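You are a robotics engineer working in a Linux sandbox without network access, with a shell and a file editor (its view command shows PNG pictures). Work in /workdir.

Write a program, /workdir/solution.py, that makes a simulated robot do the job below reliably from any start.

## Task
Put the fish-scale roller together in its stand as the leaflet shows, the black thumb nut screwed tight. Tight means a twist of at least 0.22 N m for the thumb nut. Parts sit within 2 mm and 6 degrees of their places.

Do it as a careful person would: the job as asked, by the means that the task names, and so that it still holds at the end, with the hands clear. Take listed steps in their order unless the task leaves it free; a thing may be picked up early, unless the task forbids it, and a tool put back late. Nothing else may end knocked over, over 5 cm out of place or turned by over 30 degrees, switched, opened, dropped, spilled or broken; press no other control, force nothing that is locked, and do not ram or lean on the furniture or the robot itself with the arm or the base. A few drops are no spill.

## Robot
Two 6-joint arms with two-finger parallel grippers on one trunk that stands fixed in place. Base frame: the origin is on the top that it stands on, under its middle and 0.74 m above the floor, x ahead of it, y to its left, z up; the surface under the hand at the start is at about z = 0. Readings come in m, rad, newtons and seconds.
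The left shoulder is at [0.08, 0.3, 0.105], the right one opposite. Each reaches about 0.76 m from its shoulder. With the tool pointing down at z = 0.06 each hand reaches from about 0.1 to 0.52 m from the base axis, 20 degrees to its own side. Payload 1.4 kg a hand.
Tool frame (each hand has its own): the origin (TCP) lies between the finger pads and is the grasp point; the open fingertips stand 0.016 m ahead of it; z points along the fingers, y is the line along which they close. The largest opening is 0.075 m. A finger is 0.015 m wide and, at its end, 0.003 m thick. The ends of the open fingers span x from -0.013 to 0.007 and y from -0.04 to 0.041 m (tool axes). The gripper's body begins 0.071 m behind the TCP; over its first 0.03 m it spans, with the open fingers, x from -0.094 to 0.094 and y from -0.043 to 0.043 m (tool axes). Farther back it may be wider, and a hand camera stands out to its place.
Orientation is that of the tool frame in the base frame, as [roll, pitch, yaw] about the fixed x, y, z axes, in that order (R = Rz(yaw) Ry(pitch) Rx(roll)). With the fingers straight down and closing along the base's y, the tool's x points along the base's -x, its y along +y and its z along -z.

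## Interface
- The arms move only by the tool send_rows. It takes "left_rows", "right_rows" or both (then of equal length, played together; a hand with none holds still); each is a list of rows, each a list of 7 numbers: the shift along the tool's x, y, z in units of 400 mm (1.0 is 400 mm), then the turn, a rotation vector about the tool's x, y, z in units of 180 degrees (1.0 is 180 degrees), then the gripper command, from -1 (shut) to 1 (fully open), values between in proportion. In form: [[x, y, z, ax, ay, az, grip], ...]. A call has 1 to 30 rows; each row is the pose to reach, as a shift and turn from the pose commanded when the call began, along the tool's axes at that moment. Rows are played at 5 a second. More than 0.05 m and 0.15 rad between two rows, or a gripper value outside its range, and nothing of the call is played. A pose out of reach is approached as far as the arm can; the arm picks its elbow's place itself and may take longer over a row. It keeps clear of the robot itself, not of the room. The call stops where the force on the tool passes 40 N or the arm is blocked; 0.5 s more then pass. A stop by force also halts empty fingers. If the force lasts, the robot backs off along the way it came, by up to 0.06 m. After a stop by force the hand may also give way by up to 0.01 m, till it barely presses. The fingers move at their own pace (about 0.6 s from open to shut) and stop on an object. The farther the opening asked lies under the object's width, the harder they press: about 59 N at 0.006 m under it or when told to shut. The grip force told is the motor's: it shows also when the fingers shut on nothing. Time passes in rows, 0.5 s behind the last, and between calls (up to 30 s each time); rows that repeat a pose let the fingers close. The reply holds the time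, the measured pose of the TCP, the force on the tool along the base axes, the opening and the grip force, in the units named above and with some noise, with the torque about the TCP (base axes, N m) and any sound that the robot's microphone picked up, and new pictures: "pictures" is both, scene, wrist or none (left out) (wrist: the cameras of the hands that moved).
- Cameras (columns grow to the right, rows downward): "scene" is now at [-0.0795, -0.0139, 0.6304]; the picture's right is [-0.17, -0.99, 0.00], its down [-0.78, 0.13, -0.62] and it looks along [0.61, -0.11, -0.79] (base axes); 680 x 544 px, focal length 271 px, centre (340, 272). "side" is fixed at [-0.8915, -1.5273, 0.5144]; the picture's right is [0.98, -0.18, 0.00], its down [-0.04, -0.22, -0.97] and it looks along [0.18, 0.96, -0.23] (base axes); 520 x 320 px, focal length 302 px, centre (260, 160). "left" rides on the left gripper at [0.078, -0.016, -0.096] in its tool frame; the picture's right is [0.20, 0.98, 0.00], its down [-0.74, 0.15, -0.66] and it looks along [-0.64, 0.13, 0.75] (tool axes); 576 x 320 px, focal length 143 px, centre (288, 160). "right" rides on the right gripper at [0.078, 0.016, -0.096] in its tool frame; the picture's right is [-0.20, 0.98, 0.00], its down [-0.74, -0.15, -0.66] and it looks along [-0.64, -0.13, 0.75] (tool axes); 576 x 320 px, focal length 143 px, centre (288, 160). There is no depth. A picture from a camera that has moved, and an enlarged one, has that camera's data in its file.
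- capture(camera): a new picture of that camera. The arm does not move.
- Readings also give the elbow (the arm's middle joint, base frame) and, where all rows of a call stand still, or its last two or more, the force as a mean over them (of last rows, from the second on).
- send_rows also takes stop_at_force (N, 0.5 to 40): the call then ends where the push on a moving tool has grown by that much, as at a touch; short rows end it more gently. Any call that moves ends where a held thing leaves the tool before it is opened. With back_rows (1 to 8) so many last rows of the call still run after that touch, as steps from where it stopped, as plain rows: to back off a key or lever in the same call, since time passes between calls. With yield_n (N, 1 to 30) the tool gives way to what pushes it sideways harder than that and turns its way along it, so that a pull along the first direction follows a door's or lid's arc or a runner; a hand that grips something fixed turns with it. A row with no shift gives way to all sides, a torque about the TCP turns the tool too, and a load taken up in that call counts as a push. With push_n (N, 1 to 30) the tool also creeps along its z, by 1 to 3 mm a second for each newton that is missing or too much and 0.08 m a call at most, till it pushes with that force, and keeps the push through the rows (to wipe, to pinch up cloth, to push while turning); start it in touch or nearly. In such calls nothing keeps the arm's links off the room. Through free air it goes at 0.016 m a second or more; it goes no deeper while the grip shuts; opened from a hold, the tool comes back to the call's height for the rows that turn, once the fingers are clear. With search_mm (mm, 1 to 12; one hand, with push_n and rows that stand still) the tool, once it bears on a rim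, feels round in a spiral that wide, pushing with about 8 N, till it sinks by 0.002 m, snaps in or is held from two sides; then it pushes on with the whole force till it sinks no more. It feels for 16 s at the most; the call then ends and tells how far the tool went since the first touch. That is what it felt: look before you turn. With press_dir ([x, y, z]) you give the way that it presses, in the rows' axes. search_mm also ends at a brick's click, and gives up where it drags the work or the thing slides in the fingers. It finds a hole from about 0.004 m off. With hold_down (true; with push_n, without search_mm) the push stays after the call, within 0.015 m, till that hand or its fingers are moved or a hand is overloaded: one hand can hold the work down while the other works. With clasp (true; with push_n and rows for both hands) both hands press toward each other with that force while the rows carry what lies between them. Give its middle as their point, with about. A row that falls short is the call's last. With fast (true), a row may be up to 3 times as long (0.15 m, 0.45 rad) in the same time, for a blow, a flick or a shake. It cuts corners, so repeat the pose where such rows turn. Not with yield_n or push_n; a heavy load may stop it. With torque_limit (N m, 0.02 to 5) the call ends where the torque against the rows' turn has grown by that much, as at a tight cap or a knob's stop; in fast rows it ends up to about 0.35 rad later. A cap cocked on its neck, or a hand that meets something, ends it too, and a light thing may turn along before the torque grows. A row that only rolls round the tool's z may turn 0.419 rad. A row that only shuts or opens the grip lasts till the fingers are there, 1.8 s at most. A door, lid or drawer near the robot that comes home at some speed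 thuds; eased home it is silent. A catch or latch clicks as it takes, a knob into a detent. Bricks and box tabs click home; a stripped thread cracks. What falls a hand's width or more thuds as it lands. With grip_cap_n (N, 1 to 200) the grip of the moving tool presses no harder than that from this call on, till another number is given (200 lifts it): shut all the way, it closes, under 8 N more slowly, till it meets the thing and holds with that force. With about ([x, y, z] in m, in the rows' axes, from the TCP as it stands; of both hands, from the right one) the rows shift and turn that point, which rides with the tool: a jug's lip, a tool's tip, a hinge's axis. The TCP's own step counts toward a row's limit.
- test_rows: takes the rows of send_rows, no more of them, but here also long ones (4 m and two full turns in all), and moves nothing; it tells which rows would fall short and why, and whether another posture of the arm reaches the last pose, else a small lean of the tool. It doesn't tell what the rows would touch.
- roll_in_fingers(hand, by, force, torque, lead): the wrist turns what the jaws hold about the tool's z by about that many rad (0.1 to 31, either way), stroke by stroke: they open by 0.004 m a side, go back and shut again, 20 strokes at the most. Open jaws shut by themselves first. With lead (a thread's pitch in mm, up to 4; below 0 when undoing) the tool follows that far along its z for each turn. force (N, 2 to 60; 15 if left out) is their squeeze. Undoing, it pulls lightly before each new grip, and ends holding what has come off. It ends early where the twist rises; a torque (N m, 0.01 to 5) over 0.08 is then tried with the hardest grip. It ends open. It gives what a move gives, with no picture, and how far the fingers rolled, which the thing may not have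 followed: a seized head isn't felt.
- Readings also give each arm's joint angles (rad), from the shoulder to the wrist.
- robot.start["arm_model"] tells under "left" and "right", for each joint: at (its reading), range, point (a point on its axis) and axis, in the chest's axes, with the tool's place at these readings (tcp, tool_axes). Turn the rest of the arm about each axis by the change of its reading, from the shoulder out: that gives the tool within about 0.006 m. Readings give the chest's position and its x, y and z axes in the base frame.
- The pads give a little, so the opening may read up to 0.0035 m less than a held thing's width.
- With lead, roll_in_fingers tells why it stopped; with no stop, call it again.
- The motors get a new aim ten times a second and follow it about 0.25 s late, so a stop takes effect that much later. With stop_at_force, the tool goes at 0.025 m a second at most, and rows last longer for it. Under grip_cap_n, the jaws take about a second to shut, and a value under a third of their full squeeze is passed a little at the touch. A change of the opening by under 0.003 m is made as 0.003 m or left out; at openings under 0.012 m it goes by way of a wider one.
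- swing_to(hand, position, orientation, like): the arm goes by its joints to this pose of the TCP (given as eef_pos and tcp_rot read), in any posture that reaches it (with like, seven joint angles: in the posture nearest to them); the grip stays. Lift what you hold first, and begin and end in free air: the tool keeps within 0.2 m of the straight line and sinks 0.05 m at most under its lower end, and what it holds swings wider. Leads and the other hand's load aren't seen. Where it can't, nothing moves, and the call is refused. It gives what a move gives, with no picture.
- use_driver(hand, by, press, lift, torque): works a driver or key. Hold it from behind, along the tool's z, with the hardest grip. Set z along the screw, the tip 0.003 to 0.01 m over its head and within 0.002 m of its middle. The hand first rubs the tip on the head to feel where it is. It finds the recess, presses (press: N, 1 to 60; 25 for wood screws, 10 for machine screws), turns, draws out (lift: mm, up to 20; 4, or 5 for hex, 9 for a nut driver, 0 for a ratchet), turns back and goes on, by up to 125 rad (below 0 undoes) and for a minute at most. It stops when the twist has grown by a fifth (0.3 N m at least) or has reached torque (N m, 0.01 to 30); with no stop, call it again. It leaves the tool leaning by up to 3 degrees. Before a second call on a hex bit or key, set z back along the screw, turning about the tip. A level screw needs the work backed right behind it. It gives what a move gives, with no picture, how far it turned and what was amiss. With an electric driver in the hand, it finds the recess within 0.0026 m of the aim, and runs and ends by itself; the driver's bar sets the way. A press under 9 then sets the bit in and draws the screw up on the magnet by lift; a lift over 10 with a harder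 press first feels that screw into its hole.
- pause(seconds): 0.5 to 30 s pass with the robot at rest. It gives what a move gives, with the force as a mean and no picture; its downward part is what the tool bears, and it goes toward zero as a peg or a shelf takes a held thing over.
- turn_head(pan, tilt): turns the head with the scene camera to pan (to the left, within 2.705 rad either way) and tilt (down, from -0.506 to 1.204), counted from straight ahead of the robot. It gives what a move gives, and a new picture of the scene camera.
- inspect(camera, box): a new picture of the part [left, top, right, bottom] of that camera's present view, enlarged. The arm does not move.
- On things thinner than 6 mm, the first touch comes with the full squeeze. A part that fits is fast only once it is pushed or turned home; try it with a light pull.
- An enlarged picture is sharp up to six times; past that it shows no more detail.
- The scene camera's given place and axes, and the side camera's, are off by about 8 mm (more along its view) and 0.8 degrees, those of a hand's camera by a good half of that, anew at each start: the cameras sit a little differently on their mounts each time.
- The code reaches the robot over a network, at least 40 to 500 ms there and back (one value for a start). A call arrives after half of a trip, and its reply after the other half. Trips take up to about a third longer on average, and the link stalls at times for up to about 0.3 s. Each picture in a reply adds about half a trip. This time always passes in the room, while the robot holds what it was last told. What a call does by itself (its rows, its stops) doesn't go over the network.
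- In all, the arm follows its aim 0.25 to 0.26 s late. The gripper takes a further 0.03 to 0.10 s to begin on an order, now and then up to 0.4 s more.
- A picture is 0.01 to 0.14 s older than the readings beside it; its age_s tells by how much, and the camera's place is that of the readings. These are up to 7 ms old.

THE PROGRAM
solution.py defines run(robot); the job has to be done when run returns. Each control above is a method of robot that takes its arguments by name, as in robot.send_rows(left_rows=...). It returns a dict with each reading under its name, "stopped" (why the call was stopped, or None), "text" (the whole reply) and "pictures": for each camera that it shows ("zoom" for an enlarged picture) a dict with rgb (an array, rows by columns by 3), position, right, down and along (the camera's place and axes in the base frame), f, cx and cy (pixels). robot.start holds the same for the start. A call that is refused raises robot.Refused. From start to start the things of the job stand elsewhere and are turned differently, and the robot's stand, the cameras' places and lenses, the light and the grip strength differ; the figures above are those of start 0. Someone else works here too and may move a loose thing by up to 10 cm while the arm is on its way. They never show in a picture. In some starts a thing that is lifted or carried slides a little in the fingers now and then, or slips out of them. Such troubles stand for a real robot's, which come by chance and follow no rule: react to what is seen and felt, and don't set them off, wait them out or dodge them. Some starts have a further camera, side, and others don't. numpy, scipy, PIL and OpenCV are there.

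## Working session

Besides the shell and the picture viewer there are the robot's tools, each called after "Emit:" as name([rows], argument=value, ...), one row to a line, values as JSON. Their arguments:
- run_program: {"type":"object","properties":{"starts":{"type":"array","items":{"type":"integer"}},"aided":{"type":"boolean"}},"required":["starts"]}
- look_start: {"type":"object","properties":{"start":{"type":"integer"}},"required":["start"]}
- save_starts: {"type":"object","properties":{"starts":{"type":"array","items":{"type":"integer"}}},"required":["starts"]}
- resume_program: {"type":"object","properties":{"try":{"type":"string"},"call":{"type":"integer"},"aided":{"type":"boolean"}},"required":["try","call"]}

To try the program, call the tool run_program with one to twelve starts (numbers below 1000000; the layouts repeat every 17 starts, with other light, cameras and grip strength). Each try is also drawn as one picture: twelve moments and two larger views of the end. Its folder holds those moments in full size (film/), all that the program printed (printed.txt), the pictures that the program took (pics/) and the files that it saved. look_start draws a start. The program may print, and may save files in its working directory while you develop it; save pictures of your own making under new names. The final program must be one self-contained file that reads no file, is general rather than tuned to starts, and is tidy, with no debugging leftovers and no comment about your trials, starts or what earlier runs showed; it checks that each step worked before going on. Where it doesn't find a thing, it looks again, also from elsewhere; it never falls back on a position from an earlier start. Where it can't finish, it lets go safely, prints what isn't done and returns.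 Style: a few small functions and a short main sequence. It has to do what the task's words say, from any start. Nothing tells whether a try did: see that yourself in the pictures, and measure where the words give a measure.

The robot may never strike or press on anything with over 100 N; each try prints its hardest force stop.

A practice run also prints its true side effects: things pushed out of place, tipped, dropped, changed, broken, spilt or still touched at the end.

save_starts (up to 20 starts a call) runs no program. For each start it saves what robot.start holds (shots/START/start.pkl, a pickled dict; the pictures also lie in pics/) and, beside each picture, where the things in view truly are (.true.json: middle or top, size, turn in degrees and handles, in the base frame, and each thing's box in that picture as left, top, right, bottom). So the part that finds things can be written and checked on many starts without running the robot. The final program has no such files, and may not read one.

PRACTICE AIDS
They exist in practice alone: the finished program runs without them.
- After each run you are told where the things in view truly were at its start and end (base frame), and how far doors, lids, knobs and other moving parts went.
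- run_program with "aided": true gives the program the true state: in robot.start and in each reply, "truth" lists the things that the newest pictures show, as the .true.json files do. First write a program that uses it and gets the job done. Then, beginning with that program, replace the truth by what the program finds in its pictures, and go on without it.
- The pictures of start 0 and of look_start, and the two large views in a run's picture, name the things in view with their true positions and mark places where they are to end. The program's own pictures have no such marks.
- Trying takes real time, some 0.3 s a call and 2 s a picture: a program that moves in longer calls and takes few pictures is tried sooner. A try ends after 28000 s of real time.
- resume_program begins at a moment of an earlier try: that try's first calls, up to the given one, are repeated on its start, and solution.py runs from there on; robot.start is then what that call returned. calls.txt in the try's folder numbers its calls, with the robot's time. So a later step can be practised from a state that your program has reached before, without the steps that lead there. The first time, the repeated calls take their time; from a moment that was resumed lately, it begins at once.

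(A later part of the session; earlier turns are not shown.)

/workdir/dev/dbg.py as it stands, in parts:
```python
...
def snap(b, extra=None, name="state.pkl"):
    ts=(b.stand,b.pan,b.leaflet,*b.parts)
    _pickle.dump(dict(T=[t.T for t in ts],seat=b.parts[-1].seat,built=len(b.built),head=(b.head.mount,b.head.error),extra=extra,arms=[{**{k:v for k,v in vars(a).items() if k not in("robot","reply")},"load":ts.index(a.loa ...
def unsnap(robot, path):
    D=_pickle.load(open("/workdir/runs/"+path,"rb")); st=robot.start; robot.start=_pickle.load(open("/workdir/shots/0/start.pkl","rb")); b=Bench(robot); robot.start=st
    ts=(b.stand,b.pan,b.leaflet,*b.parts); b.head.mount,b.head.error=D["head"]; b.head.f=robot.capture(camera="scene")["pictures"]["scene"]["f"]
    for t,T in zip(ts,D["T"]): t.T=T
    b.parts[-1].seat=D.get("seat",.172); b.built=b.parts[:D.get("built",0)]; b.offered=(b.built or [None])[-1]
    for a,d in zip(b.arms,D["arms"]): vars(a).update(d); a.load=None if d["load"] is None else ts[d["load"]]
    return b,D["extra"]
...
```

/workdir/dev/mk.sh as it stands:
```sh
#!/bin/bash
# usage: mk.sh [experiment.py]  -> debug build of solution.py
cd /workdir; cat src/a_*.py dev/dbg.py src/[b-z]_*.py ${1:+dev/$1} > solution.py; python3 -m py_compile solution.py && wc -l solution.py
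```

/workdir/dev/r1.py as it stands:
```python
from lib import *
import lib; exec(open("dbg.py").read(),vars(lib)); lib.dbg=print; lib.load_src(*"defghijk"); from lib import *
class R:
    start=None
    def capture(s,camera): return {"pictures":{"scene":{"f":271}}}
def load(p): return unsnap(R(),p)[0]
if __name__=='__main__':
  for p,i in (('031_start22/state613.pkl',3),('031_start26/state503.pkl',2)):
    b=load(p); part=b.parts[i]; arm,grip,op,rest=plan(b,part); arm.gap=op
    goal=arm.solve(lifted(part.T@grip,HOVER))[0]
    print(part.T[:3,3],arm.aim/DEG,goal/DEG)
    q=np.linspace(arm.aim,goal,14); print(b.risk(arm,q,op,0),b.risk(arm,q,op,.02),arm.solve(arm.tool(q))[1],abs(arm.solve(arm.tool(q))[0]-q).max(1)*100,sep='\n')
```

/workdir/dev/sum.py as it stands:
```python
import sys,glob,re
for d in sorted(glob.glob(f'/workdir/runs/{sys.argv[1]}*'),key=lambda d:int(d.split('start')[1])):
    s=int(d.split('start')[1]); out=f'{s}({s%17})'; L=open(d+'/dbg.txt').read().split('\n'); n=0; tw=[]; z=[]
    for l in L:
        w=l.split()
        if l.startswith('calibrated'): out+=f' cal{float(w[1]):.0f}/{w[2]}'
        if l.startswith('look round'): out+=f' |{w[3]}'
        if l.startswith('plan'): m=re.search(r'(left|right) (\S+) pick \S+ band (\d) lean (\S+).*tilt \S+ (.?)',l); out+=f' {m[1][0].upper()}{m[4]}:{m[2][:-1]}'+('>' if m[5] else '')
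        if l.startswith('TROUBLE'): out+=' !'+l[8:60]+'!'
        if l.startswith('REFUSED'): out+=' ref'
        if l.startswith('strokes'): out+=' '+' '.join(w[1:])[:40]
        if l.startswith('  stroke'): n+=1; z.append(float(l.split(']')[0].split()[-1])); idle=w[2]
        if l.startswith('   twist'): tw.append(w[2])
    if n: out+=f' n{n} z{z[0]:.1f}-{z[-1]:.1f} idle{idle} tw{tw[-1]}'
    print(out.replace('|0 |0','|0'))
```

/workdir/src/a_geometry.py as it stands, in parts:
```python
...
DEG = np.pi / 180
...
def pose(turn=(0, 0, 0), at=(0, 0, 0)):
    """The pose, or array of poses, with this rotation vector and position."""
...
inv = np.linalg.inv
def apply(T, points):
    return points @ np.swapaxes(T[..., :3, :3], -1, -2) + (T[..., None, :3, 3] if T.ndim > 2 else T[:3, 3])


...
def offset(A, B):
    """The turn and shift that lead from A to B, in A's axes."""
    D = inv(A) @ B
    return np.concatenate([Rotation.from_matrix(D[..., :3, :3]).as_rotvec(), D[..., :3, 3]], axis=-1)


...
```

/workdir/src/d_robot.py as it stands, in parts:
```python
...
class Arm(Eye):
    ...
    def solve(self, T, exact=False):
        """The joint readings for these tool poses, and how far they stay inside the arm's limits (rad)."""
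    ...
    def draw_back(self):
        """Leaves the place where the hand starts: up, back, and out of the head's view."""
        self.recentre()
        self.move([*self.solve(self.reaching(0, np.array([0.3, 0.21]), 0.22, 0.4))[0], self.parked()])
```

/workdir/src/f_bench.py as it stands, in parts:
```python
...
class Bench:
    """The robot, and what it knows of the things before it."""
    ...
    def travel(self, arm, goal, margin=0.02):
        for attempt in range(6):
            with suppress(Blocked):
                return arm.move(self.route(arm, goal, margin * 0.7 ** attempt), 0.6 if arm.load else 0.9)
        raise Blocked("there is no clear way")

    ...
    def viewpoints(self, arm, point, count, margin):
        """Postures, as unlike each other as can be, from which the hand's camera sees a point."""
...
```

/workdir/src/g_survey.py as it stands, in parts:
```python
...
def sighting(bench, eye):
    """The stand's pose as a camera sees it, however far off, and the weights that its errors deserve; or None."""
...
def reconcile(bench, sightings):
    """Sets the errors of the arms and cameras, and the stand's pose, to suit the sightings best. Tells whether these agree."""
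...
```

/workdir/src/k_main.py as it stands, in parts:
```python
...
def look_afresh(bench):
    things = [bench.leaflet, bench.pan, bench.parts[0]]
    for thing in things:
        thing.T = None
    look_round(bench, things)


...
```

Emit:
run_program(starts=[41,53,70,75,58,55,65,84,59,71,60,51])

```text
start 41: the program ran to its end; ended at 1813 s after 1198 calls; force stops 0; side effects: none; picture: runs/035_start41/film.png
truly, at the start (base frame, m): roller stand middle [0.223, 0.312, 0.023], turned -105.0 degrees; roller handle middle [0.553, -0.165, 0.016], turned -87.0 degrees; stitch disc middle [0.349, -0.136, 0.022], turned -90.0 degrees; narrow spacer middle [0.284, -0.031, 0.023], turned -90.0 degrees; scale drum middle [0.267, -0.14, 0.021], turned -111.0 degrees; wide spacer middle [0.129, -0.084, 0.008], turned -107.0 degrees; stitch disc middle [0.349, -0.031, 0.022], turned -90.0 degrees; thumb nut middle [0.272, -0.221, 0.014], turned 138.0 degrees; leaflet middle [0.607, 0.191, 0.133], turned -88.0 degrees; roller pan middle [0.329, -0.091, 0.016], turned -90.0 degrees; sprinkles jar middle [0.24, -0.571, 0.035], turned -95.0 degrees
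truly, at the end (base frame, m): roller stand middle [0.223, 0.312, 0.023], turned -105.0 degrees; roller handle middle [0.223, 0.311, 0.094], turned -17.0 degrees; stitch disc middle [0.223, 0.312, 0.161], turned -67.0 degrees; scale drum middle [0.223, 0.311, 0.128], turned -69.0 degrees; wide spacer middle [0.223, 0.311, 0.149], turned 61.0 degrees; stitch disc middle [0.223, 0.311, 0.101], turned -18.0 degrees; thumb nut middle [0.223, 0.311, 0.175], turned -151.0 degrees; sprinkles jar middle [0.24, -0.571, 0.035], turned -95.0 degrees

start 53: the program ran to its end; ended at 1661 s after 1202 calls; force stops 0; side effects: none; picture: runs/035_start53/film.png
truly, at the start (base frame, m): roller stand middle [0.223, 0.208, 0.023], turned 0.0 degrees; roller handle middle [0.542, -0.137, 0.017], turned 1.0 degrees; stitch disc middle [0.348, -0.202, 0.022], turned -89.0 degrees; narrow spacer middle [0.282, -0.098, 0.023], turned -89.0 degrees; scale drum middle [0.148, -0.214, 0.02], turned -71.0 degrees; wide spacer middle [0.133, -0.146, 0.008], turned 171.0 degrees; stitch disc middle [0.347, -0.097, 0.022], turned -89.0 degrees; thumb nut middle [0.114, -0.074, 0.01], turned 81.0 degrees; roller pan middle [0.327, -0.157, 0.016], turned -89.0 degrees; leaflet middle [0.621, 0.152, 0.133], turned -87.0 degrees; sprinkles jar middle [0.243, -0.638, 0.035], turned -94.0 degrees
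truly, at the end (base frame, m): roller stand middle [0.223, 0.208, 0.023], turned 0.0 degrees; roller handle middle [0.223, 0.208, 0.094], turned 90.0 degrees; stitch disc middle [0.223, 0.208, 0.101], turned -94.0 degrees; scale drum middle [0.223, 0.208, 0.128], turned 78.0 degrees; wide spacer middle [0.223, 0.208, 0.149], turned -101.0 degrees; stitch disc middle [0.223, 0.209, 0.161], turned -138.0 degrees; thumb nut middle [0.223, 0.208, 0.175], turned 123.0 degrees; sprinkles jar middle [0.243, -0.638, 0.035], turned -94.0 degrees; roller pan middle [0.328, -0.156, 0.016], turned -90.0 degrees

start 70: the program ran to its end; ended at 1529 s after 1171 calls; force stops 0; side effects: none; picture: runs/035_start70/film.png
truly, at the start (base frame, m): roller stand middle [0.223, 0.208, 0.023], turned 0.0 degrees; roller handle middle [0.542, -0.137, 0.017], turned 1.0 degrees; stitch disc middle [0.348, -0.202, 0.022], turned -89.0 degrees; narrow spacer middle [0.282, -0.098, 0.023], turned -89.0 degrees; scale drum middle [0.148, -0.214, 0.02], turned -71.0 degrees; wide spacer middle [0.133, -0.146, 0.008], turned 171.0 degrees; stitch disc middle [0.347, -0.097, 0.022], turned -89.0 degrees; thumb nut middle [0.114, -0.074, 0.01], turned 81.0 degrees; roller pan middle [0.327, -0.157, 0.016], turned -89.0 degrees; leaflet middle [0.621, 0.152, 0.133], turned -87.0 degrees; sprinkles jar middle [0.243, -0.638, 0.035], turned -94.0 degrees
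truly, at the end (base frame, m): roller stand middle [0.223, 0.208, 0.023], turned 0.0 degrees; roller handle middle [0.223, 0.207, 0.094], turned -90.0 degrees; stitch disc middle [0.222, 0.207, 0.101], turned -92.0 degrees; narrow spacer middle [0.222, 0.207, 0.11], turned -27.0 degrees; scale drum middle [0.222, 0.207, 0.128], turned 63.0 degrees; wide spacer middle [0.222, 0.207, 0.149], turned 63.0 degrees; stitch disc middle [0.222, 0.208, 0.161], turned -118.0 degrees; thumb nut middle [0.223, 0.208, 0.175], turned 174.0 degrees; sprinkles jar middle [0.243, -0.638, 0.035], turned -94.0 degrees; roller pan middle [0.328, -0.157, 0.016], turned -89.0 degrees

start 75: the program ran to its end; ended at 2246 s after 1331 calls; force stops 0; side effects: none; picture: runs/035_start75/film.png
truly, at the start (base frame, m): roller stand middle [0.223, 0.312, 0.023], turned -105.0 degrees; roller handle middle [0.553, -0.165, 0.016], turned -87.0 degrees; stitch disc middle [0.349, -0.136, 0.022], turned -90.0 degrees; narrow spacer middle [0.284, -0.031, 0.023], turned -90.0 degrees; scale drum middle [0.267, -0.14, 0.021], turned -111.0 degrees; wide spacer middle [0.129, -0.084, 0.008], turned -107.0 degrees; stitch disc middle [0.349, -0.031, 0.022], turned -90.0 degrees; thumb nut middle [0.272, -0.221, 0.014], turned 138.0 degrees; leaflet middle [0.607, 0.191, 0.133], turned -88.0 degrees; roller pan middle [0.329, -0.091, 0.016], turned -90.0 degrees; sprinkles jar middle [0.24, -0.571, 0.035], turned -95.0 degrees
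truly, at the end (base frame, m): roller stand middle [0.223, 0.312, 0.023], turned -105.0 degrees; roller handle middle [0.223, 0.311, 0.094], turned -16.0 degrees; stitch disc middle [0.223, 0.311, 0.101], turned -111.0 degrees; narrow spacer middle [0.223, 0.311, 0.11], turned -35.0 degrees; scale drum middle [0.223, 0.311, 0.128], turned -88.0 degrees; wide spacer middle [0.223, 0.311, 0.149], turned 58.0 degrees; stitch disc middle [0.223, 0.311, 0.161], turned -121.0 degrees; thumb nut middle [0.223, 0.311, 0.175], turned -123.0 degrees; sprinkles jar middle [0.24, -0.571, 0.035], turned -95.0 degrees

start 58: the program ran to its end; ended at 1505 s after 1129 calls; force stops 0; side effects: none; picture: runs/035_start58/film.png
truly, at the start (base frame, m): roller stand middle [0.223, 0.312, 0.023], turned -105.0 degrees; roller handle middle [0.553, -0.165, 0.016], turned -87.0 degrees; stitch disc middle [0.349, -0.136, 0.022], turned -90.0 degrees; narrow spacer middle [0.284, -0.031, 0.023], turned -90.0 degrees; scale drum middle [0.267, -0.14, 0.021], turned -111.0 degrees; wide spacer middle [0.129, -0.084, 0.008], turned -107.0 degrees; stitch disc middle [0.349, -0.031, 0.022], turned -90.0 degrees; thumb nut middle [0.272, -0.221, 0.014], turned 138.0 degrees; leaflet middle [0.607, 0.191, 0.133], turned -88.0 degrees; roller pan middle [0.329, -0.091, 0.016], turned -90.0 degrees; sprinkles jar middle [0.24, -0.571, 0.035], turned -95.0 degrees
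truly, at the end (base frame, m): roller stand middle [0.223, 0.312, 0.023], turned -105.0 degrees; roller handle middle [0.224, 0.311, 0.094], turned -107.0 degrees; stitch disc middle [0.224, 0.311, 0.101], turned -18.0 degrees; scale drum middle [0.223, 0.311, 0.128], turned -68.0 degrees; wide spacer middle [0.223, 0.311, 0.149], turned 41.0 degrees; stitch disc middle [0.223, 0.311, 0.161], turned -37.0 degrees; thumb nut middle [0.224, 0.311, 0.175], turned -79.0 degrees; sprinkles jar middle [0.24, -0.571, 0.035], turned -95.0 degrees

start 55: the program ran to its end; ended at 1523 s after 1047 calls; force stops 0; side effects: none; picture: runs/035_start55/film.png
truly, at the start (base frame, m): roller stand middle [0.221, 0.152, 0.023], turned 113.0 degrees; roller handle middle [0.463, 0.019, 0.09], turned 47.0 degrees; stitch disc middle [0.365, -0.124, 0.022], turned -89.0 degrees; narrow spacer middle [0.298, -0.02, 0.023], turned -89.0 degrees; scale drum middle [0.233, -0.095, 0.026], turned 52.0 degrees; wide spacer middle [0.165, -0.117, 0.008], turned 128.0 degrees; stitch disc middle [0.363, -0.019, 0.022], turned -89.0 degrees; thumb nut middle [0.197, -0.217, 0.01], turned 50.0 degrees; roller pan middle [0.344, -0.08, 0.016], turned -89.0 degrees; leaflet middle [0.626, 0.145, 0.133], turned -78.0 degrees; sprinkles jar middle [0.331, -0.574, 0.035], turned -88.0 degrees; garnish pan middle [0.489, -0.082, -0.247], turned -83.0 degrees
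truly, at the end (base frame, m): roller stand middle [0.221, 0.152, 0.023], turned 113.0 degrees; roller handle middle [0.221, 0.152, 0.094], turned 23.0 degrees; stitch disc middle [0.221, 0.152, 0.161], turned 168.0 degrees; scale drum middle [0.221, 0.152, 0.128], turned 77.0 degrees; wide spacer middle [0.221, 0.152, 0.149], turned -163.0 degrees; stitch disc middle [0.221, 0.152, 0.101], turned -54.0 degrees; thumb nut middle [0.221, 0.152, 0.175], turned 101.0 degrees; sprinkles jar middle [0.331, -0.574, 0.035], turned -88.0 degrees

start 65: the program ran to its end; ended at 1381 s after 963 calls; force stops 0; side effects: none; picture: runs/035_start65/film.png
truly, at the start (base frame, m): roller stand middle [0.235, 0.142, 0.023], turned 106.0 degrees; roller handle middle [0.469, -0.042, 0.086], turned -21.0 degrees; stitch disc middle [0.353, -0.116, 0.022], turned -86.0 degrees; narrow spacer middle [0.281, -0.016, 0.023], turned -86.0 degrees; scale drum middle [0.153, -0.115, 0.02], turned 118.0 degrees; wide spacer middle [0.254, -0.183, 0.019], turned -36.0 degrees; stitch disc middle [0.346, -0.011, 0.022], turned -86.0 degrees; thumb nut middle [0.288, -0.121, 0.018], turned -86.0 degrees; leaflet middle [0.624, 0.244, 0.133], turned -90.0 degrees; roller pan middle [0.33, -0.073, 0.016], turned -86.0 degrees; sprinkles jar middle [0.317, -0.589, 0.035], turned -92.0 degrees
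truly, at the end (base frame, m): roller stand middle [0.235, 0.142, 0.023], turned 106.0 degrees; roller handle middle [0.236, 0.142, 0.094], turned -74.0 degrees; stitch disc middle [0.236, 0.142, 0.101], turned -121.0 degrees; scale drum middle [0.236, 0.142, 0.128], turned -133.0 degrees; wide spacer middle [0.236, 0.142, 0.149], turned -55.0 degrees; stitch disc middle [0.235, 0.142, 0.161], turned -153.0 degrees; thumb nut middle [0.236, 0.142, 0.175], turned -103.0 degrees; sprinkles jar middle [0.317, -0.589, 0.035], turned -92.0 degrees

start 84: the program ran to its end; ended at 1339 s after 1027 calls; force stops 0; side effects: none; picture: runs/035_start84/film.png
truly, at the start (base frame, m): roller stand middle [0.241, 0.12, 0.023], turned 55.0 degrees; roller handle middle [0.503, -0.119, 0.016], turned -4.0 degrees; stitch disc middle [0.297, -0.183, 0.022], turned -94.0 degrees; narrow spacer middle [0.239, -0.074, 0.023], turned -94.0 degrees; scale drum middle [0.078, -0.106, 0.013], turned 179.0 degrees; wide spacer middle [0.231, -0.13, 0.016], turned 113.0 degrees; stitch disc middle [0.304, -0.078, 0.022], turned -94.0 degrees; thumb nut middle [0.111, -0.037, 0.014], turned -30.0 degrees; roller pan middle [0.28, -0.137, 0.016], turned -94.0 degrees; leaflet middle [0.583, 0.113, 0.133], turned -93.0 degrees; sprinkles jar middle [0.157, -0.622, 0.035], turned -99.0 degrees
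truly, at the end (base frame, m): roller stand middle [0.241, 0.12, 0.023], turned 55.0 degrees; roller handle middle [0.24, 0.12, 0.094], turned 145.0 degrees; stitch disc middle [0.24, 0.12, 0.161], turned -86.0 degrees; scale drum middle [0.24, 0.12, 0.128], turned -69.0 degrees; wide spacer middle [0.24, 0.12, 0.149], turned 84.0 degrees; stitch disc middle [0.24, 0.12, 0.101], turned -34.0 degrees; thumb nut middle [0.24, 0.12, 0.175], turned -136.0 degrees; sprinkles jar middle [0.157, -0.622, 0.035], turned -99.0 degrees; roller pan middle [0.28, -0.137, 0.016], turned -94.0 degrees

start 59: the program ran to its end; ended at 1738 s after 1022 calls; force stops 0; side effects: none; picture: runs/035_start59/film.png
truly, at the start (base frame, m): roller stand middle [0.334, 0.237, 0.023], turned -152.0 degrees; roller handle middle [0.548, -0.076, 0.055], turned -99.0 degrees; stitch disc middle [0.365, -0.174, 0.022], turned -95.0 degrees; narrow spacer middle [0.309, -0.064, 0.023], turned -95.0 degrees; scale drum middle [0.189, -0.132, 0.027], turned 174.0 degrees; wide spacer middle [0.239, -0.223, 0.019], turned -151.0 degrees; stitch disc middle [0.374, -0.069, 0.022], turned -95.0 degrees; thumb nut middle [0.123, -0.094, 0.01], turned -64.0 degrees; roller pan middle [0.349, -0.127, 0.016], turned -95.0 degrees; sugar cattail middle [0.358, -0.18, -0.206], turned -98.0 degrees; sprinkles jar middle [0.194, -0.564, 0.035], turned -103.0 degrees; leaflet middle [0.685, 0.059, 0.133], turned -98.0 degrees; sugar plaque middle [0.431, -0.124, -0.225], turned -98.0 degrees; pond cake middle [0.521, 0.186, -0.221], turned -98.0 degrees; garnish pan middle [0.475, -0.13, -0.247], turned -98.0 degrees
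truly, at the end (base frame, m): roller stand middle [0.334, 0.237, 0.023], turned -152.0 degrees; roller handle middle [0.334, 0.238, 0.094], turned -62.0 degrees; stitch disc middle [0.334, 0.237, 0.161], turned -54.0 degrees; scale drum middle [0.334, 0.237, 0.128], turned -125.0 degrees; wide spacer middle [0.334, 0.237, 0.149], turned -178.0 degrees; stitch disc middle [0.334, 0.238, 0.101], turned 7.0 degrees; thumb nut middle [0.334, 0.238, 0.175], turned -6.0 degrees; sprinkles jar middle [0.194, -0.564, 0.035], turned -103.0 degrees; roller pan middle [0.348, -0.127, 0.016], turned -95.0 degrees

start 71: the program ran to its end; ended at 1626 s after 1023 calls; force stops 0; side effects: none; picture: runs/035_start71/film.png
truly, at the start (base frame, m): roller stand middle [0.221, 0.172, 0.023], turned -23.0 degrees; roller handle middle [0.566, 0.039, 0.016], turned 13.0 degrees; stitch disc middle [0.388, -0.12, 0.022], turned -77.0 degrees; narrow spacer middle [0.301, -0.032, 0.023], turned -77.0 degrees; scale drum middle [0.24, -0.245, 0.02], turned -5.0 degrees; wide spacer middle [0.293, -0.2, 0.02], turned 100.0 degrees; stitch disc middle [0.364, -0.017, 0.022], turned -77.0 degrees; thumb nut middle [0.131, -0.034, 0.01], turned -49.0 degrees; leaflet middle [0.58, 0.273, 0.133], turned -79.0 degrees; roller pan middle [0.358, -0.08, 0.016], turned -77.0 degrees; sprinkles jar middle [0.379, -0.568, 0.035], turned -82.0 degrees; pond cake middle [0.41, 0.25, -0.221], turned -77.0 degrees; garnish pan middle [0.482, -0.062, -0.247], turned -77.0 degrees
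truly, at the end (base frame, m): roller stand middle [0.221, 0.172, 0.023], turned -23.0 degrees; roller handle middle [0.221, 0.171, 0.094], turned 156.0 degrees; stitch disc middle [0.221, 0.171, 0.101], turned -90.0 degrees; scale drum middle [0.221, 0.171, 0.128], turned 63.0 degrees; wide spacer middle [0.221, 0.171, 0.149], turned 68.0 degrees; stitch disc middle [0.221, 0.171, 0.161], turned -90.0 degrees; thumb nut middle [0.221, 0.171, 0.175], turned 49.0 degrees; sprinkles jar middle [0.379, -0.568, 0.035], turned -82.0 degrees

start 60: the program ran to its end; ended at 1552 s after 1053 calls; force stops 0; side effects: none; picture: runs/035_start60/film.png
truly, at the start (base frame, m): roller stand middle [0.332, 0.243, 0.023], turned 180.0 degrees; roller handle middle [0.449, -0.015, 0.086], turned 134.0 degrees; stitch disc middle [0.298, -0.121, 0.022], turned -104.0 degrees; narrow spacer middle [0.261, -0.003, 0.023], turned -104.0 degrees; scale drum middle [0.232, -0.067, 0.021], turned 50.0 degrees; wide spacer middle [0.151, -0.116, 0.016], turned 143.0 degrees; stitch disc middle [0.324, -0.019, 0.022], turned -104.0 degrees; thumb nut middle [0.219, -0.153, 0.019], turned 173.0 degrees; roller pan middle [0.29, -0.072, 0.016], turned -104.0 degrees; leaflet middle [0.658, 0.105, 0.133], turned -96.0 degrees; sprinkles jar middle [0.157, -0.563, 0.035], turned -105.0 degrees
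truly, at the end (base frame, m): roller stand middle [0.38, 0.216, 0.023], turned 179.0 degrees; roller handle middle [0.38, 0.216, 0.094], turned 178.0 degrees; stitch disc middle [0.38, 0.216, 0.161], turned -98.0 degrees; scale drum middle [0.38, 0.216, 0.128], turned 51.0 degrees; wide spacer middle [0.38, 0.216, 0.149], turned -74.0 degrees; stitch disc middle [0.38, 0.216, 0.101], turned 1.0 degrees; thumb nut middle [0.38, 0.216, 0.175], turned -124.0 degrees; sprinkles jar middle [0.157, -0.563, 0.035], turned -105.0 degrees

start 51: the program ran to its end; ended at 1365 s after 976 calls; force stops 0; side effects: none; picture: runs/035_start51/film.png
truly, at the start (base frame, m): roller stand middle [0.311, 0.22, 0.023], turned -114.0 degrees; roller handle middle [0.484, -0.083, 0.086], turned -97.0 degrees; stitch disc middle [0.35, -0.19, 0.022], turned -95.0 degrees; narrow spacer middle [0.295, -0.08, 0.023], turned -95.0 degrees; scale drum middle [0.207, -0.1, 0.021], turned 101.0 degrees; wide spacer middle [0.173, -0.02, 0.016], turned -167.0 degrees; stitch disc middle [0.36, -0.085, 0.022], turned -95.0 degrees; thumb nut middle [0.216, -0.232, 0.019], turned 117.0 degrees; roller pan middle [0.334, -0.143, 0.016], turned -95.0 degrees; leaflet middle [0.651, 0.102, 0.133], turned -83.0 degrees; sprinkles jar middle [0.301, -0.608, 0.035], turned -93.0 degrees
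truly, at the end (base frame, m): roller stand middle [0.311, 0.22, 0.023], turned -114.0 degrees; roller handle middle [0.311, 0.22, 0.094], turned -24.0 degrees; stitch disc middle [0.31, 0.22, 0.101], turned -45.0 degrees; scale drum middle [0.31, 0.22, 0.128], turned 80.0 degrees; wide spacer middle [0.31, 0.22, 0.149], turned 175.0 degrees; stitch disc middle [0.311, 0.22, 0.161], turned -52.0 degrees; thumb nut middle [0.311, 0.22, 0.175], turned -177.0 degrees; sprinkles jar middle [0.301, -0.608, 0.035], turned -93.0 degrees; roller pan middle [0.335, -0.143, 0.016], turned -95.0 degrees
```

```bash
cd /workdir/dev; python3 sum.py 035; for d in ../runs/035*; do echo $d $(grep -c "^sight" $d/dbg.txt) $(grep "misfit" $d/dbg.txt | awk '{if($3>m)m=$3; l=$3" "$4} END{print m, l}') $(cat $d/printed.txt | head -3); done
```

```text
41(7) |0 cal0/17 |0 R130:7.6> |0 R120:8.5> |0 R70:0.9 |1 L40:1.4 |2 L20:1.1 |3 L25:0.6 |4 L25:0.9 L25:0.9 |5 L25:0.4 |6 R70:5.2> R20:1.9> |6 L20:0.5 L20:0.8 |7 left 20 24 n24 z172.0-164.7 idle0.05 tw0.43
51(0) |0 cal0/17 |0 L60:0.5 |1 L30:1.5 |2 L15:1.4 |3 L20:0.5 |4 L25:0.4 L25:1.0 |5 L20:0.4 |6 L25:1.0 |7 left 14 31 n18 z171.9-164.9 idle0.03 tw0.38
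53(2) |0 cal0/16 |0 R120:2.7> |0 R110:2.3> |0 R70:1.1 |1 R45:0.9 |2 R45:1.1 |3 L60:1.4 |4 L30:1.1 !the roller is not where it was! |4 |5 L30:0.4 |6 L25:1.0 |7 left 32 24 n25 z170.8-163.6 idle0.06 tw0.35
55(4) |0 cal0/17 |0 L60:0.6 |1 L45:1.0 |2 L15:1.3 |3 R40:0.2 !stopped in row 6 (right hand): the held thing left t! |3 L20:0.6 |4 L20:0.8 |5 L25:0.7 |6 L25:1.1 |7 left 14 30 n19 z171.8-164.9 idle0.06 tw0.39
58(7) |0 cal0/17 |0 R130:7.6> |0 L70:7.4> R70:1.0 !stopped in row 9 (right hand): the held thing left t! |0 R70:2.0 |1 L30:2.1 |2 L20:1.2 |3 L25:0.7 |4 L25:0.8 L30:0.9 |5 L25:0.6 |6 R25:2.7> |6 L20:0.7 |7 left 20 24 n24 z172.1-164.6 idle0.06 tw0.42
59(8) |0 cal0/17 |0 R80:1.0 |1 L45:0.9 |2 L35:1.0 |3 L20:0.3 |4 R60:1.3 |5 L30:0.4 |6 L20:0.4 |7 left 14 31 n18 z172.2-165.4 idle0.03 tw0.36
60(9) |0 !the stand has moved! |0 cal0/17 |0 L60:0.6 |1 L45:0.8 |2 L35:0.8 |3 L20:0.3 |4 L20:0.9 |5 L20:0.2 |6 L20:0.3 |7 left 17 31 n18 z171.8-164.6 idle0.03 tw0.39
65(14) |0 cal0/17 |0 R60:0.6 |1 R45:1.1 |2 R35:0.9 |3 L35:0.3 |4 R35:1.2 |5 L20:1.2 |6 L20:0.5 |7 left 26 29 n20 z171.8-165.0 idle0.06 tw0.41
70(2) |0 cal0/17 |0 R120:2.3> |0 R70:0.6 |1 R45:0.9 |2 L35:1.1 |3 L60:1.3 |4 L30:1.0 !the roller is not where it was! |4 |5 L30:0.4 |6 L25:0.8 |7 left 26 23 !stopped in row 6 (left hand): the held thing left th! |7 left 26 25 n27 z170.6-163.0 idle0.04 tw0.39
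71(3) |0 cal0/17 |0 R130:4.8> |0 R70:0.6 |1 R45:1.1 |2 R35:1.0 |3 R40:0.3 !stopped in row 8 (right hand): the held thing left t! |3 R40:0.5 |4 R40:1.0 |5 L25:0.3 |6 L20:0.5 |7 left 20 29 n20 z172.5-165.3 idle0.06 tw0.4
75(7) |0 cal0/17 |0 R130:8.9> |0 R90:12.0> |0 R80:8.5 !the roller is not where it was! |0 !the roller is not where it was! |0 R80:3.3 R80:3.8 |0 R80:2.2 |1 L40:1.7 |2 L20:1.1 |3 L25:0.6 |4 L25:0.8 |5 L25:0.5 |6 R40:2.0> |6 L20:0.5 |7 left 20 25 n23 z172.2-165.2 idle0.03 tw0.36
84(16) |0 cal0/17 |0 L130:4.7> |0 L70:0.6 |1 L45:1.1 |2 R30:1.2 |3 L25:0.3 |4 L20:0.9 |5 R30:0.6 |6 R30:1.9 |7 left 17 31 n18 z172.1-165.0 idle0.05 tw0.41
../runs/035_start41 18 4.2 3.7 89
../runs/035_start51 18 3.3 3.3 84
../runs/035_start53 23 14.1 6.8 339
../runs/035_start55 17 2.3 2.3 67
../runs/035_start58 17 2.9 2.9 71
../runs/035_start59 19 11.9 2.3 75
../runs/035_start60 28 13.4 3.4 86
../runs/035_start65 18 2.4 2.3 76
../runs/035_start70 19 11.7 8.8 352
../runs/035_start71 17 3.0 2.8 91
../runs/035_start75 17 4.2 4.2 139
../runs/035_start84 19 2.5 2.5 79
```

```bash
cd /workdir; for s in 53 70 59; do echo == $s; grep  "^sight\|misfit\|^calibrated" -A0 runs/035_start$s/dbg.txt | grep -v "^--" | tr '\n' ' ' | sed 's/sight/\n/g'; echo; grep -A3 ^calibrated runs/035_start$s/dbg.txt | tail -3; done
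```

```text
== 53

 scene 1.0 [ 0. -0.  0.  0.  0. -0.]    misfit 1 0.3 0 
 left 1.0 [ 6.8   6.43 -3.49 -8.6  36.12  2.05]    misfit 2 2.5 12 
 left 0.78 [ 0.9  -0.33  1.22 -0.36  6.75  0.1 ]    misfit 2 2.5 12 
 left 1.0 [-1.23 -0.13 -0.25 -8.99 -3.57  1.79]    misfit 3 4.3 65 
 left 0.99 [-0.41  0.43  0.21 -3.39  0.83 -1.96]    misfit 4 5.1 76 
 left 0.99 [0.56 0.49 1.03 2.03 2.15 0.56]    misfit 5 8.0 133 
 left 1.0 [-0.17 -0.03  0.71  4.37 -1.34  2.39]    misfit 6 11.6 211    misfit 5 8.0 133 
 left 1.0 [-0.57 -0.38 -0.37 -8.23 -2.06  1.13]    misfit 6 11.3 262    misfit 5 8.0 133 
 left 1.0 [-0.1   0.5  -0.43 -5.36  2.84 -3.24]    misfit 6 7.5 177 
 left 1.0 [ 0.09  0.51  0.2   2.71  0.7  -1.19]    misfit 7 9.8 212    misfit 6 7.5 177 
 left 0.98 [ -0.51   0.33  -1.18 -12.3   -3.68  -0.04]    misfit 7 14.1 467    misfit 6 7.5 177 
 left 0.99 [ 0.83 -0.18 -0.18 -7.5   4.58  0.28]    misfit 7 6.1 239 
 left 0.98 [-0.3   0.67  0.63  4.77  1.15  0.15]    misfit 8 6.8 317 
 left 1.0 [-0.38  0.47  0.58  6.61 -0.31 -0.59]    misfit 9 9.0 418    misfit 8 6.8 317 
 left 0.88 [-1.   -0.31  0.01  2.79  0.5   1.22]    misfit 8 6.8 317 
 right 1.0 [-0.03  0.62 -0.63 -9.27  6.8   6.95]    misfit 9 6.8 318 
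 right 1.0 [ 0.07  0.43 -0.3   5.12 -2.91 -2.94]    misfit 10 6.8 321 
 right 1.0 [ 0.13 -0.36  0.02  1.6   1.58  0.76]    misfit 11 6.8 323 
 right 1.0 [-0.13  0.07 -0.29  1.56  0.46  2.6 ]    misfit 12 6.8 327 
 right 1.0 [-0.02 -0.08  0.12 -1.56  0.15 -0.43]    misfit 13 6.8 330 
 right 1.0 [-0.1   0.14 -0.11  0.49 -1.01 -0.73]    misfit 14 6.8 334 
 right 1.0 [-0.23 -0.35 -0.1  -0.06  0.06 -0.51]    misfit 15 6.8 337 
 right 0.99 [-0.09  0.34  0.11  0.18 -1.2   0.69]    misfit 16 6.8 339 calibrated 0 16 [230.8 205.    0. ]  
[ 4.45  1.2  -4.34  0.4  -3.65  5.69] 
[   1.43  -19.31   58.43 -192.56  -15.31   76.12    3.14    4.02   -0.01  -19.85    3.8    12.99   -7.86    4.63    3.1    -0.68   -5.      3.56] 
[ -8.04  -3.57  -1.2   -4.45 -14.85 -17.85 -11.6  -10.36  -0.05   4.45  -2.39  -2.27  -1.86   0.9    0.94  -0.9   -4.6   -3.53]
== 70

 scene 1.0 [-0.11  0.08 -0.02 -0.25 -0.19  0.36]    misfit 1 0.7 2 
 left 1.0 [ 6.68  5.97 -5.05  4.71 37.62 -5.8 ]    misfit 2 2.2 16 
 left 0.96 [ 0.53  1.67  1.02 -5.81  6.97 -2.52]    misfit 3 3.9 51 
 left 1.0 [-1.2   0.12  0.5  -9.12 -0.25  0.19]    misfit 4 5.5 107 
 left 0.99 [-1.08  0.01  0.07 -2.2   1.02 -1.02]    misfit 5 6.7 128 
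 left 0.99 [-0.08  0.31  0.76  2.01  8.36  0.28]    misfit 6 7.4 223 
 left 1.0 [ 0.22 -0.25  0.27  3.13  1.38  0.34]    misfit 7 8.3 255 
 left 1.0 [-0.32 -0.15 -0.61 -7.4   3.78  2.2 ]    misfit 8 11.7 408    misfit 7 8.3 255 
 left 1.0 [ 0.09  0.29 -0.89 -4.68  0.34 -1.79]    misfit 8 8.5 300 
 left 1.0 [ 0.1   0.05 -0.07  1.79  0.58 -0.29]    misfit 9 8.9 310 
 right 0.81 [-0.74 -0.91 -1.47 -2.64 17.5   2.61]    misfit 9 8.9 310 
 right 1.0 [ -0.05   0.58  -0.32 -10.8   16.9   -1.05]    misfit 10 8.9 312 
 right 1.0 [-0.11  0.41 -0.2   6.12  1.18  2.27]    misfit 11 8.9 315 
 right 1.0 [ 0.14 -0.52 -0.03 -0.03  0.37  0.81]    misfit 12 8.8 317 
 right 1.0 [-0.1   0.31 -0.28  1.53 -2.17 -0.25]    misfit 13 8.8 324 
 right 1.0 [-0.32 -0.1   0.24 -0.55 -0.72 -0.25]    misfit 14 8.8 330 
 right 0.99 [ 0.25  0.24 -0.38  1.75  1.4   0.38]    misfit 15 8.8 342 
 right 1.0 [-0.25 -0.05 -0.18  0.1   0.08  0.24]    misfit 16 8.8 343 
 right 1.0 [0.02 0.01 0.05 1.76 0.01 1.3 ]    misfit 17 8.8 352 calibrated 0 17 [229.18 200.28   0.  ]  
[ 8.66 -5.62 10.04 -2.27 -5.2  15.34] 
[  -7.71  -26.37    4.56 -138.11  -15.01   63.37    7.35    7.73    0.05  -25.37   -1.5     2.56   -1.32   10.24    6.54    0.01   -2.47   -3.13] 
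[ -7.32  -0.43  -2.99  -6.26  -9.28 -20.12 -10.25  -0.17  -0.05   1.44  -8.5    0.56  -0.96   1.37   3.58  -3.66  -0.75  -8.6 ]
== 59

 scene 1.0 [-0.02 -0.   -0.01  0.01 -0.01 -0.01]    misfit 1 0.2 0 
 left 1.0 [ 0.9  -1.04 -1.56 14.68 -1.29 -3.03]    misfit 2 0.6 1 
 left 0.91 [ 0.23 -0.31  0.11 -4.21  4.52  0.04]    misfit 2 0.6 1 
 left 0.99 [ 0.32  0.04 -0.35 -1.17  1.37  2.65]    misfit 3 1.1 5 
 left 0.99 [-0.2  -0.14 -0.14 -3.23 -1.37 -0.6 ]    misfit 4 0.9 6 
 left 1.0 [ 0.15  0.59  0.08 -3.88  2.09 -0.16]    misfit 5 1.8 16 
 left 1.0 [-0.13  0.12 -0.32 -0.47 -0.15 -0.85]    misfit 6 1.7 18 
 left 0.98 [-0.13 -0.29 -0.04  0.99 -0.81  0.22]    misfit 7 1.8 21 
 left 0.96 [ 0.19  4.24 -0.05 -4.37  0.11 -0.86]    misfit 8 11.9 176    misfit 7 1.8 21 
 left 0.99 [-0.01  0.21 -0.06  0.61 -0.68  0.13]    misfit 8 2.1 23 
 left 0.98 [ 0.33  0.12  0.08 -0.53  1.64  0.18]    misfit 9 2.0 27 
 right 1.0 [ 1.91 -1.88 -0.8  19.49  9.61 13.91]    misfit 10 2.0 28 
 right 1.0 [-0.87  0.29  0.34  1.91 -0.48 -4.56]    misfit 11 2.0 34 
 right 1.0 [ 0.08 -0.2  -0.07  2.54 -0.65  0.34]    misfit 12 2.0 35 
 right 1.0 [-0.16 -0.19 -0.16  1.36 -0.01  0.6 ]    misfit 13 2.0 37 
 right 1.0 [ 0.19  0.06  0.03 -0.68  0.48 -0.47]    misfit 14 2.0 39 
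 right 0.99 [-0.35  0.08  0.23 -1.57 -0.53 -1.56]    misfit 15 2.1 50 
 right 1.0 [ 0.24  0.1   0.39 -1.05  2.92 -0.52]    misfit 16 2.1 60 
 right 1.0 [-0.01  0.14  0.33 -2.19  1.7  -0.51]    misfit 17 2.3 75 calibrated 0 17 [326.54 234.6    0.  ]  
[ 0.68 -5.18 -1.14 -1.58 -1.19 -2.91] 
[ -4.48  -8.43   0.62  25.68 -14.52  34.3   -0.88  -2.85   0.03  -1.33  -0.87  -6.07  -8.43   0.37  -2.94   2.66   5.63  -5.92] 
[ -8.42  -4.71  20.76  24.58 -32.18 -11.51 -11.35 -15.01  -0.06   0.15  -3.94  -1.75  -9.28  -1.44  -4.33   3.11  -1.56  -4.75]
```

```bash
cd /workdir/dev; ls; cat > e40.py <<'EOF'

def run(robot):
    bench = Bench(robot)
    for arm in bench.arms:
        arm.draw_back()
    look_afresh(bench)
    S=[sighting(bench,bench.head)]; reconcile(bench,S); R=[None]
    for arm in bench.arms[:1]:
        for q in bench.viewpoints(arm, apply(bench.stand.T, Z * 0.045), 40, 0.04):
            with suppress(Blocked):
                bench.travel(arm, q, 0.05)
                new=sighting(bench,arm)
                if new:
                    S.append(new); r=robot.pause(seconds=0.5); R.append((arm.aim,r[arm.name+"_joint angles"]))
                    if len(S)<8 or len(S)%5==0: reconcile(bench,S)
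    snap(bench,dict(S=[(s[0].name,*s[1:]) for s in S],R=R,truth=robot.start.get("truth")),"cal.pkl")
EOF
./mk.sh e40.py
```

```text
all.sh
arm0.py
base1.py
dbg.py
dbg.txt
e1.py
e10.py
e11.py
e2.py
e3.py
e4.py
e5.py
e6.py
e7.py
e8.py
e9.py
e_.py
ed.py
fit_003_start0.pkl
fit_004_start12.pkl
fit_004_start16.pkl
fit_004_start3.pkl
fit_004_start8.pkl
g1.py
g2.py
g3.py
geo.py
h1.py
h2.py
h3.py
h4.py
j1.py
j2.py
k1.py
kin.py
l10.py
l9.py
lay0.pkl
lay1.pkl
lay10.pkl
lay11.pkl
lay12.pkl
lay13.pkl
lay14.pkl
lay15.pkl
lay16.pkl
lay2.pkl
lay3.pkl
lay4.pkl
lay5.pkl
lay6.pkl
lay7.pkl
lay8.pkl
lay9.pkl
lib.py
m
mk.sh
n1.py
n2.py
n3.py
n4.py
n5.py
n6.py
n7.py
n8.py
n9.py
o1
o2
p1.py
p2.py
p3.py
p4.py
p5.py
quad.py
r1.py
r2.py
r3.py
r4.py
s1.py
sum.py
t1.py
t2.py
t3.py
t4.py
t5.py
t6.py
t7.py
t8.py
und.py
v.py
vis.py
1513 solution.py
```

Emit:
run_program(starts=[53,65,39], aided=true)

```text
start 53: the program ran to its end; ended at 210 s after 173 calls; force stops 0; side effects: none; picture: runs/036_start53/film.png
truly, at the start (base frame, m): roller stand middle [0.223, 0.208, 0.023], turned 0.0 degrees; roller handle middle [0.542, -0.137, 0.017], turned 1.0 degrees; stitch disc middle [0.348, -0.202, 0.022], turned -89.0 degrees; narrow spacer middle [0.282, -0.098, 0.023], turned -89.0 degrees; scale drum middle [0.148, -0.214, 0.02], turned -71.0 degrees; wide spacer middle [0.133, -0.146, 0.008], turned 171.0 degrees; stitch disc middle [0.347, -0.097, 0.022], turned -89.0 degrees; thumb nut middle [0.114, -0.074, 0.01], turned 81.0 degrees; roller pan middle [0.327, -0.157, 0.016], turned -89.0 degrees; leaflet middle [0.621, 0.152, 0.133], turned -87.0 degrees; sprinkles jar middle [0.243, -0.638, 0.035], turned -94.0 degrees
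truly, at the end (base frame, m): roller stand middle [0.223, 0.208, 0.023], turned 0.0 degrees; roller handle middle [0.542, -0.137, 0.017], turned 1.0 degrees; stitch disc middle [0.348, -0.202, 0.022], turned -89.0 degrees; narrow spacer middle [0.282, -0.098, 0.023], turned -89.0 degrees; scale drum middle [0.148, -0.214, 0.02], turned -71.0 degrees; wide spacer middle [0.133, -0.146, 0.008], turned 171.0 degrees; stitch disc middle [0.347, -0.097, 0.022], turned -89.0 degrees; thumb nut middle [0.114, -0.074, 0.01], turned 81.0 degrees; sprinkles jar middle [0.243, -0.638, 0.035], turned -94.0 degrees; leaflet middle [0.621, 0.152, 0.133], turned -87.0 degrees; roller pan middle [0.327, -0.157, 0.016], turned -89.0 degrees

start 65: the program ran to its end; ended at 223 s after 172 calls; force stops 0; side effects: none; picture: runs/036_start65/film.png
truly, at the start (base frame, m): roller stand middle [0.235, 0.142, 0.023], turned 106.0 degrees; roller handle middle [0.469, -0.042, 0.086], turned -21.0 degrees; stitch disc middle [0.353, -0.116, 0.022], turned -86.0 degrees; narrow spacer middle [0.281, -0.016, 0.023], turned -86.0 degrees; scale drum middle [0.153, -0.115, 0.02], turned 118.0 degrees; wide spacer middle [0.254, -0.183, 0.019], turned -36.0 degrees; stitch disc middle [0.346, -0.011, 0.022], turned -86.0 degrees; thumb nut middle [0.288, -0.121, 0.018], turned -86.0 degrees; leaflet middle [0.624, 0.244, 0.133], turned -90.0 degrees; roller pan middle [0.33, -0.073, 0.016], turned -86.0 degrees; sprinkles jar middle [0.317, -0.589, 0.035], turned -92.0 degrees
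truly, at the end (base frame, m): roller stand middle [0.235, 0.142, 0.023], turned 106.0 degrees; roller handle middle [0.469, -0.042, 0.086], turned -21.0 degrees; stitch disc middle [0.353, -0.116, 0.022], turned -86.0 degrees; narrow spacer middle [0.281, -0.016, 0.023], turned -86.0 degrees; scale drum middle [0.153, -0.115, 0.02], turned 118.0 degrees; wide spacer middle [0.254, -0.183, 0.019], turned -36.0 degrees; stitch disc middle [0.346, -0.011, 0.022], turned -86.0 degrees; thumb nut middle [0.288, -0.121, 0.018], turned -86.0 degrees; sprinkles jar middle [0.317, -0.589, 0.035], turned -92.0 degrees; roller pan middle [0.33, -0.073, 0.016], turned -86.0 degrees

start 39: the program ran to its end; ended at 241 s after 171 calls; force stops 0; side effects: none; picture: runs/036_start39/film.png
truly, at the start (base frame, m): roller stand middle [0.219, 0.135, 0.023], turned -97.0 degrees; roller handle middle [0.421, -0.1, 0.09], turned -124.0 degrees; stitch disc middle [0.346, -0.235, 0.022], turned -96.0 degrees; narrow spacer middle [0.292, -0.124, 0.023], turned -96.0 degrees; scale drum middle [0.141, -0.068, 0.013], turned -143.0 degrees; wide spacer middle [0.128, -0.166, 0.008], turned -53.0 degrees; stitch disc middle [0.357, -0.13, 0.022], turned -96.0 degrees; thumb nut middle [0.187, -0.187, 0.019], turned 56.0 degrees; roller pan middle [0.331, -0.188, 0.016], turned -96.0 degrees; leaflet middle [0.654, 0.135, 0.133], turned -102.0 degrees; sprinkles jar middle [0.19, -0.656, 0.035], turned -101.0 degrees
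truly, at the end (base frame, m): roller stand middle [0.219, 0.135, 0.023], turned -97.0 degrees; roller handle middle [0.421, -0.1, 0.09], turned -124.0 degrees; stitch disc middle [0.346, -0.235, 0.022], turned -96.0 degrees; narrow spacer middle [0.292, -0.124, 0.023], turned -96.0 degrees; scale drum middle [0.141, -0.068, 0.013], turned -143.0 degrees; wide spacer middle [0.128, -0.166, 0.008], turned -53.0 degrees; stitch disc middle [0.357, -0.13, 0.022], turned -96.0 degrees; thumb nut middle [0.187, -0.187, 0.019], turned 56.0 degrees; sprinkles jar middle [0.19, -0.656, 0.035], turned -101.0 degrees; roller pan middle [0.331, -0.188, 0.016], turned -96.0 degrees; leaflet middle [0.654, 0.135, 0.133], turned -102.0 degrees
```

```bash
cd /workdir/dev; cat > c1.py <<'EOF'
from r1 import *
import sys
def get(s):
    b,E=unsnap(R(),f'036_start{s}/cal.pkl'); t=[t for t in E['truth'] if 'stand' in t['name']][0]
    k=np.round((np.arctan2(b.stand.T[1,0],b.stand.T[0,0])/DEG-t['yaw'])/90)
    return b,b.arms[0],E['S'][1:],pose(Z*(t['yaw']+90*k)*DEG,[*t['centre'][:2],0]),E['R'][1:]
if __name__=='__main__':
  for s in (53,):
    b,a,S,T,Rr=get(s); print(s,len(S),a.error*1000); a.error*=0
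    rows=[]
    for (_,q,seen,W),r in zip(S,Rr):
        tool=T@inv(seen)@inv(a.mount); qq=a.solve(tool,exact=True)[0]
        rows.append(np.r_[q/DEG,(qq-q)*1000,offset(a.tool(q),tool)*1000])
    rows=np.array(rows); print(rows[np.argsort(rows[:,4])].round().astype(int))
EOF
python3 c1.py
```

```text
53 37 [   3.48  -34.17   43.09 -173.31  -11.42   68.77    5.99   10.19   -0.02  -19.17    1.82    7.3    -4.15    0.1     0.11   -1.59   -3.57    2.91]
[[ -27  -30  130   74   45   -7  -81  -69   41  -46  -23  -39   -3 -109   37   -6    9   -4]
 [   7  -22  128   71   57   14   19 -152   92 -110    3   87   37 -127   21    2   -3    5]
 [  12  -28  123   66   62  -37   27 -153   85 -101    3   95  -70 -119    7   -5   -9   -2]
 [  21  -10  113   74   63  -21   41 -151  125 -153    0  119  -37 -137   -2   -2  -10    8]
 [  20   -9  122   76   64   22   46 -148  122 -155   -5  116   63 -127    6    2   -6   14]
 [  -6  -16  120   78   64  -12  -30 -143  102 -103   -7   29  -21 -141    8    2    5    5]
 [  12  -42  139   48   64   34   36 -142   51  -81   21  100   89 -113   -2   -1  -15   -8]
 [  -4  -10  116   72   73   30  -19 -131  108 -123   -6   45   78 -122  -21   -3    1    3]
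 [  -3  -39  127   65   74    0  -37 -142   51  -60  -29   31   12 -153  -18   -4   -2   -9]
 [  30  -26  120   79   77  -45   91 -146   86 -117   10  162  -91 -122  -35  -12  -12    5]
 [  26  -14  113   70   80    0   61 -139  108 -140   12  123   15 -157  -34   -3  -16    3]
 [  23  -38  123   64   82    1   92 -142   54  -85   47  141   21 -161  -46   -6  -17   -9]
 [  11  -28  125   64   82   28   20 -143   77  -94    2   86   84 -132  -46   -1   -9   -5]
 [  47  -13  117   75   84   11  115 -119   99 -147   12  184   41 -149  -53   -2  -27   10]
 [  47  -21  121   67   84  -13  126 -125   86 -132   34  188  -17 -158  -53  -13  -25    3]
 [  16  -32  120   70   85  -27   40 -143   69  -88    7   99  -53 -149  -50   -7   -8   -5]
 [  17  -42  136   51   87   30   38 -139   50  -68   17   95   90 -126  -57   -5  -14  -11]
 [  36  -16  117   65   87   37   87 -124   96 -128   30  147   98 -117  -59    6  -20   -1]
 [  36    3  103   75   88  -49   68 -139  151 -178    3  133 -115 -115  -59  -16  -13    7]
 [  56  -28  122   70   91  -43  121  -81   59 -125   30  189  -82 -127  -80  -26  -10    2]
 [   7  -16  121   74   94   -6    0 -147  108 -122  -11   63    0 -161  -72   -3   -5    7]
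 [  32  -22  125   54   95   14   67 -130   84 -101   27  135   52 -143  -90   -3  -17   -7]
 [  33  -45  134   58   97   38  131 -136   38  -55   74  164  119 -117  -86   -1  -20  -15]
 [  44  -49  129   64  100  -31  117  -77   32  -98   62  165  -57 -148 -105  -23   -5   -4]
 [  50  -53  130   63  100   25  134  -47   23 -111   95  173   74 -134 -108  -18  -24   -2]
 [  23  -28  127   65  100  -10   57 -148   80  -83    7  114   -4 -158  -89   -5  -13   -3]
 [  57  -45  128   68  102    0  124  -41   30 -110   62  183   17 -141 -108  -22  -19    1]
 [  70  -18  118   78  104  -33  120  -53   56 -118    6  198  -60 -127 -110  -29  -16    3]
 [  26  -12  114   74  105    3   49 -135  111 -121   -2  116   26 -151 -107   -1  -16    2]
 [  39  -10  106   78  107   58   87 -109   95 -115   16  151  132  -70 -108   12  -18   -5]
 [  61  -36  127   63  108   42  123  -38   32 -100   66  184   97  -96 -119   -4  -31   -4]
 [  57  -16  116   79  109   21  123  -78   70 -103    9  196   63 -131 -116   -3  -31    0]
 [  41  -30  124   76  110   45  119 -101   60  -70   27  192  112  -92 -122    6  -21   -4]
 [  34  -23  122   77  114   19   89 -128   83  -78    4  155   64 -134 -125    2  -20    0]
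 [  42  -17  123   75  116   -9   96 -129   98  -94   -3  171   -5 -154 -138   -6  -24    2]
 [  73  -39  125   71  117  -11  113  -14   26  -98   44  192   -6 -123 -142  -25  -17    1]
 [  61  -27  127   75  131    8   93  -34   39  -65    9  197   27 -103 -168  -12  -23   -3]]
```

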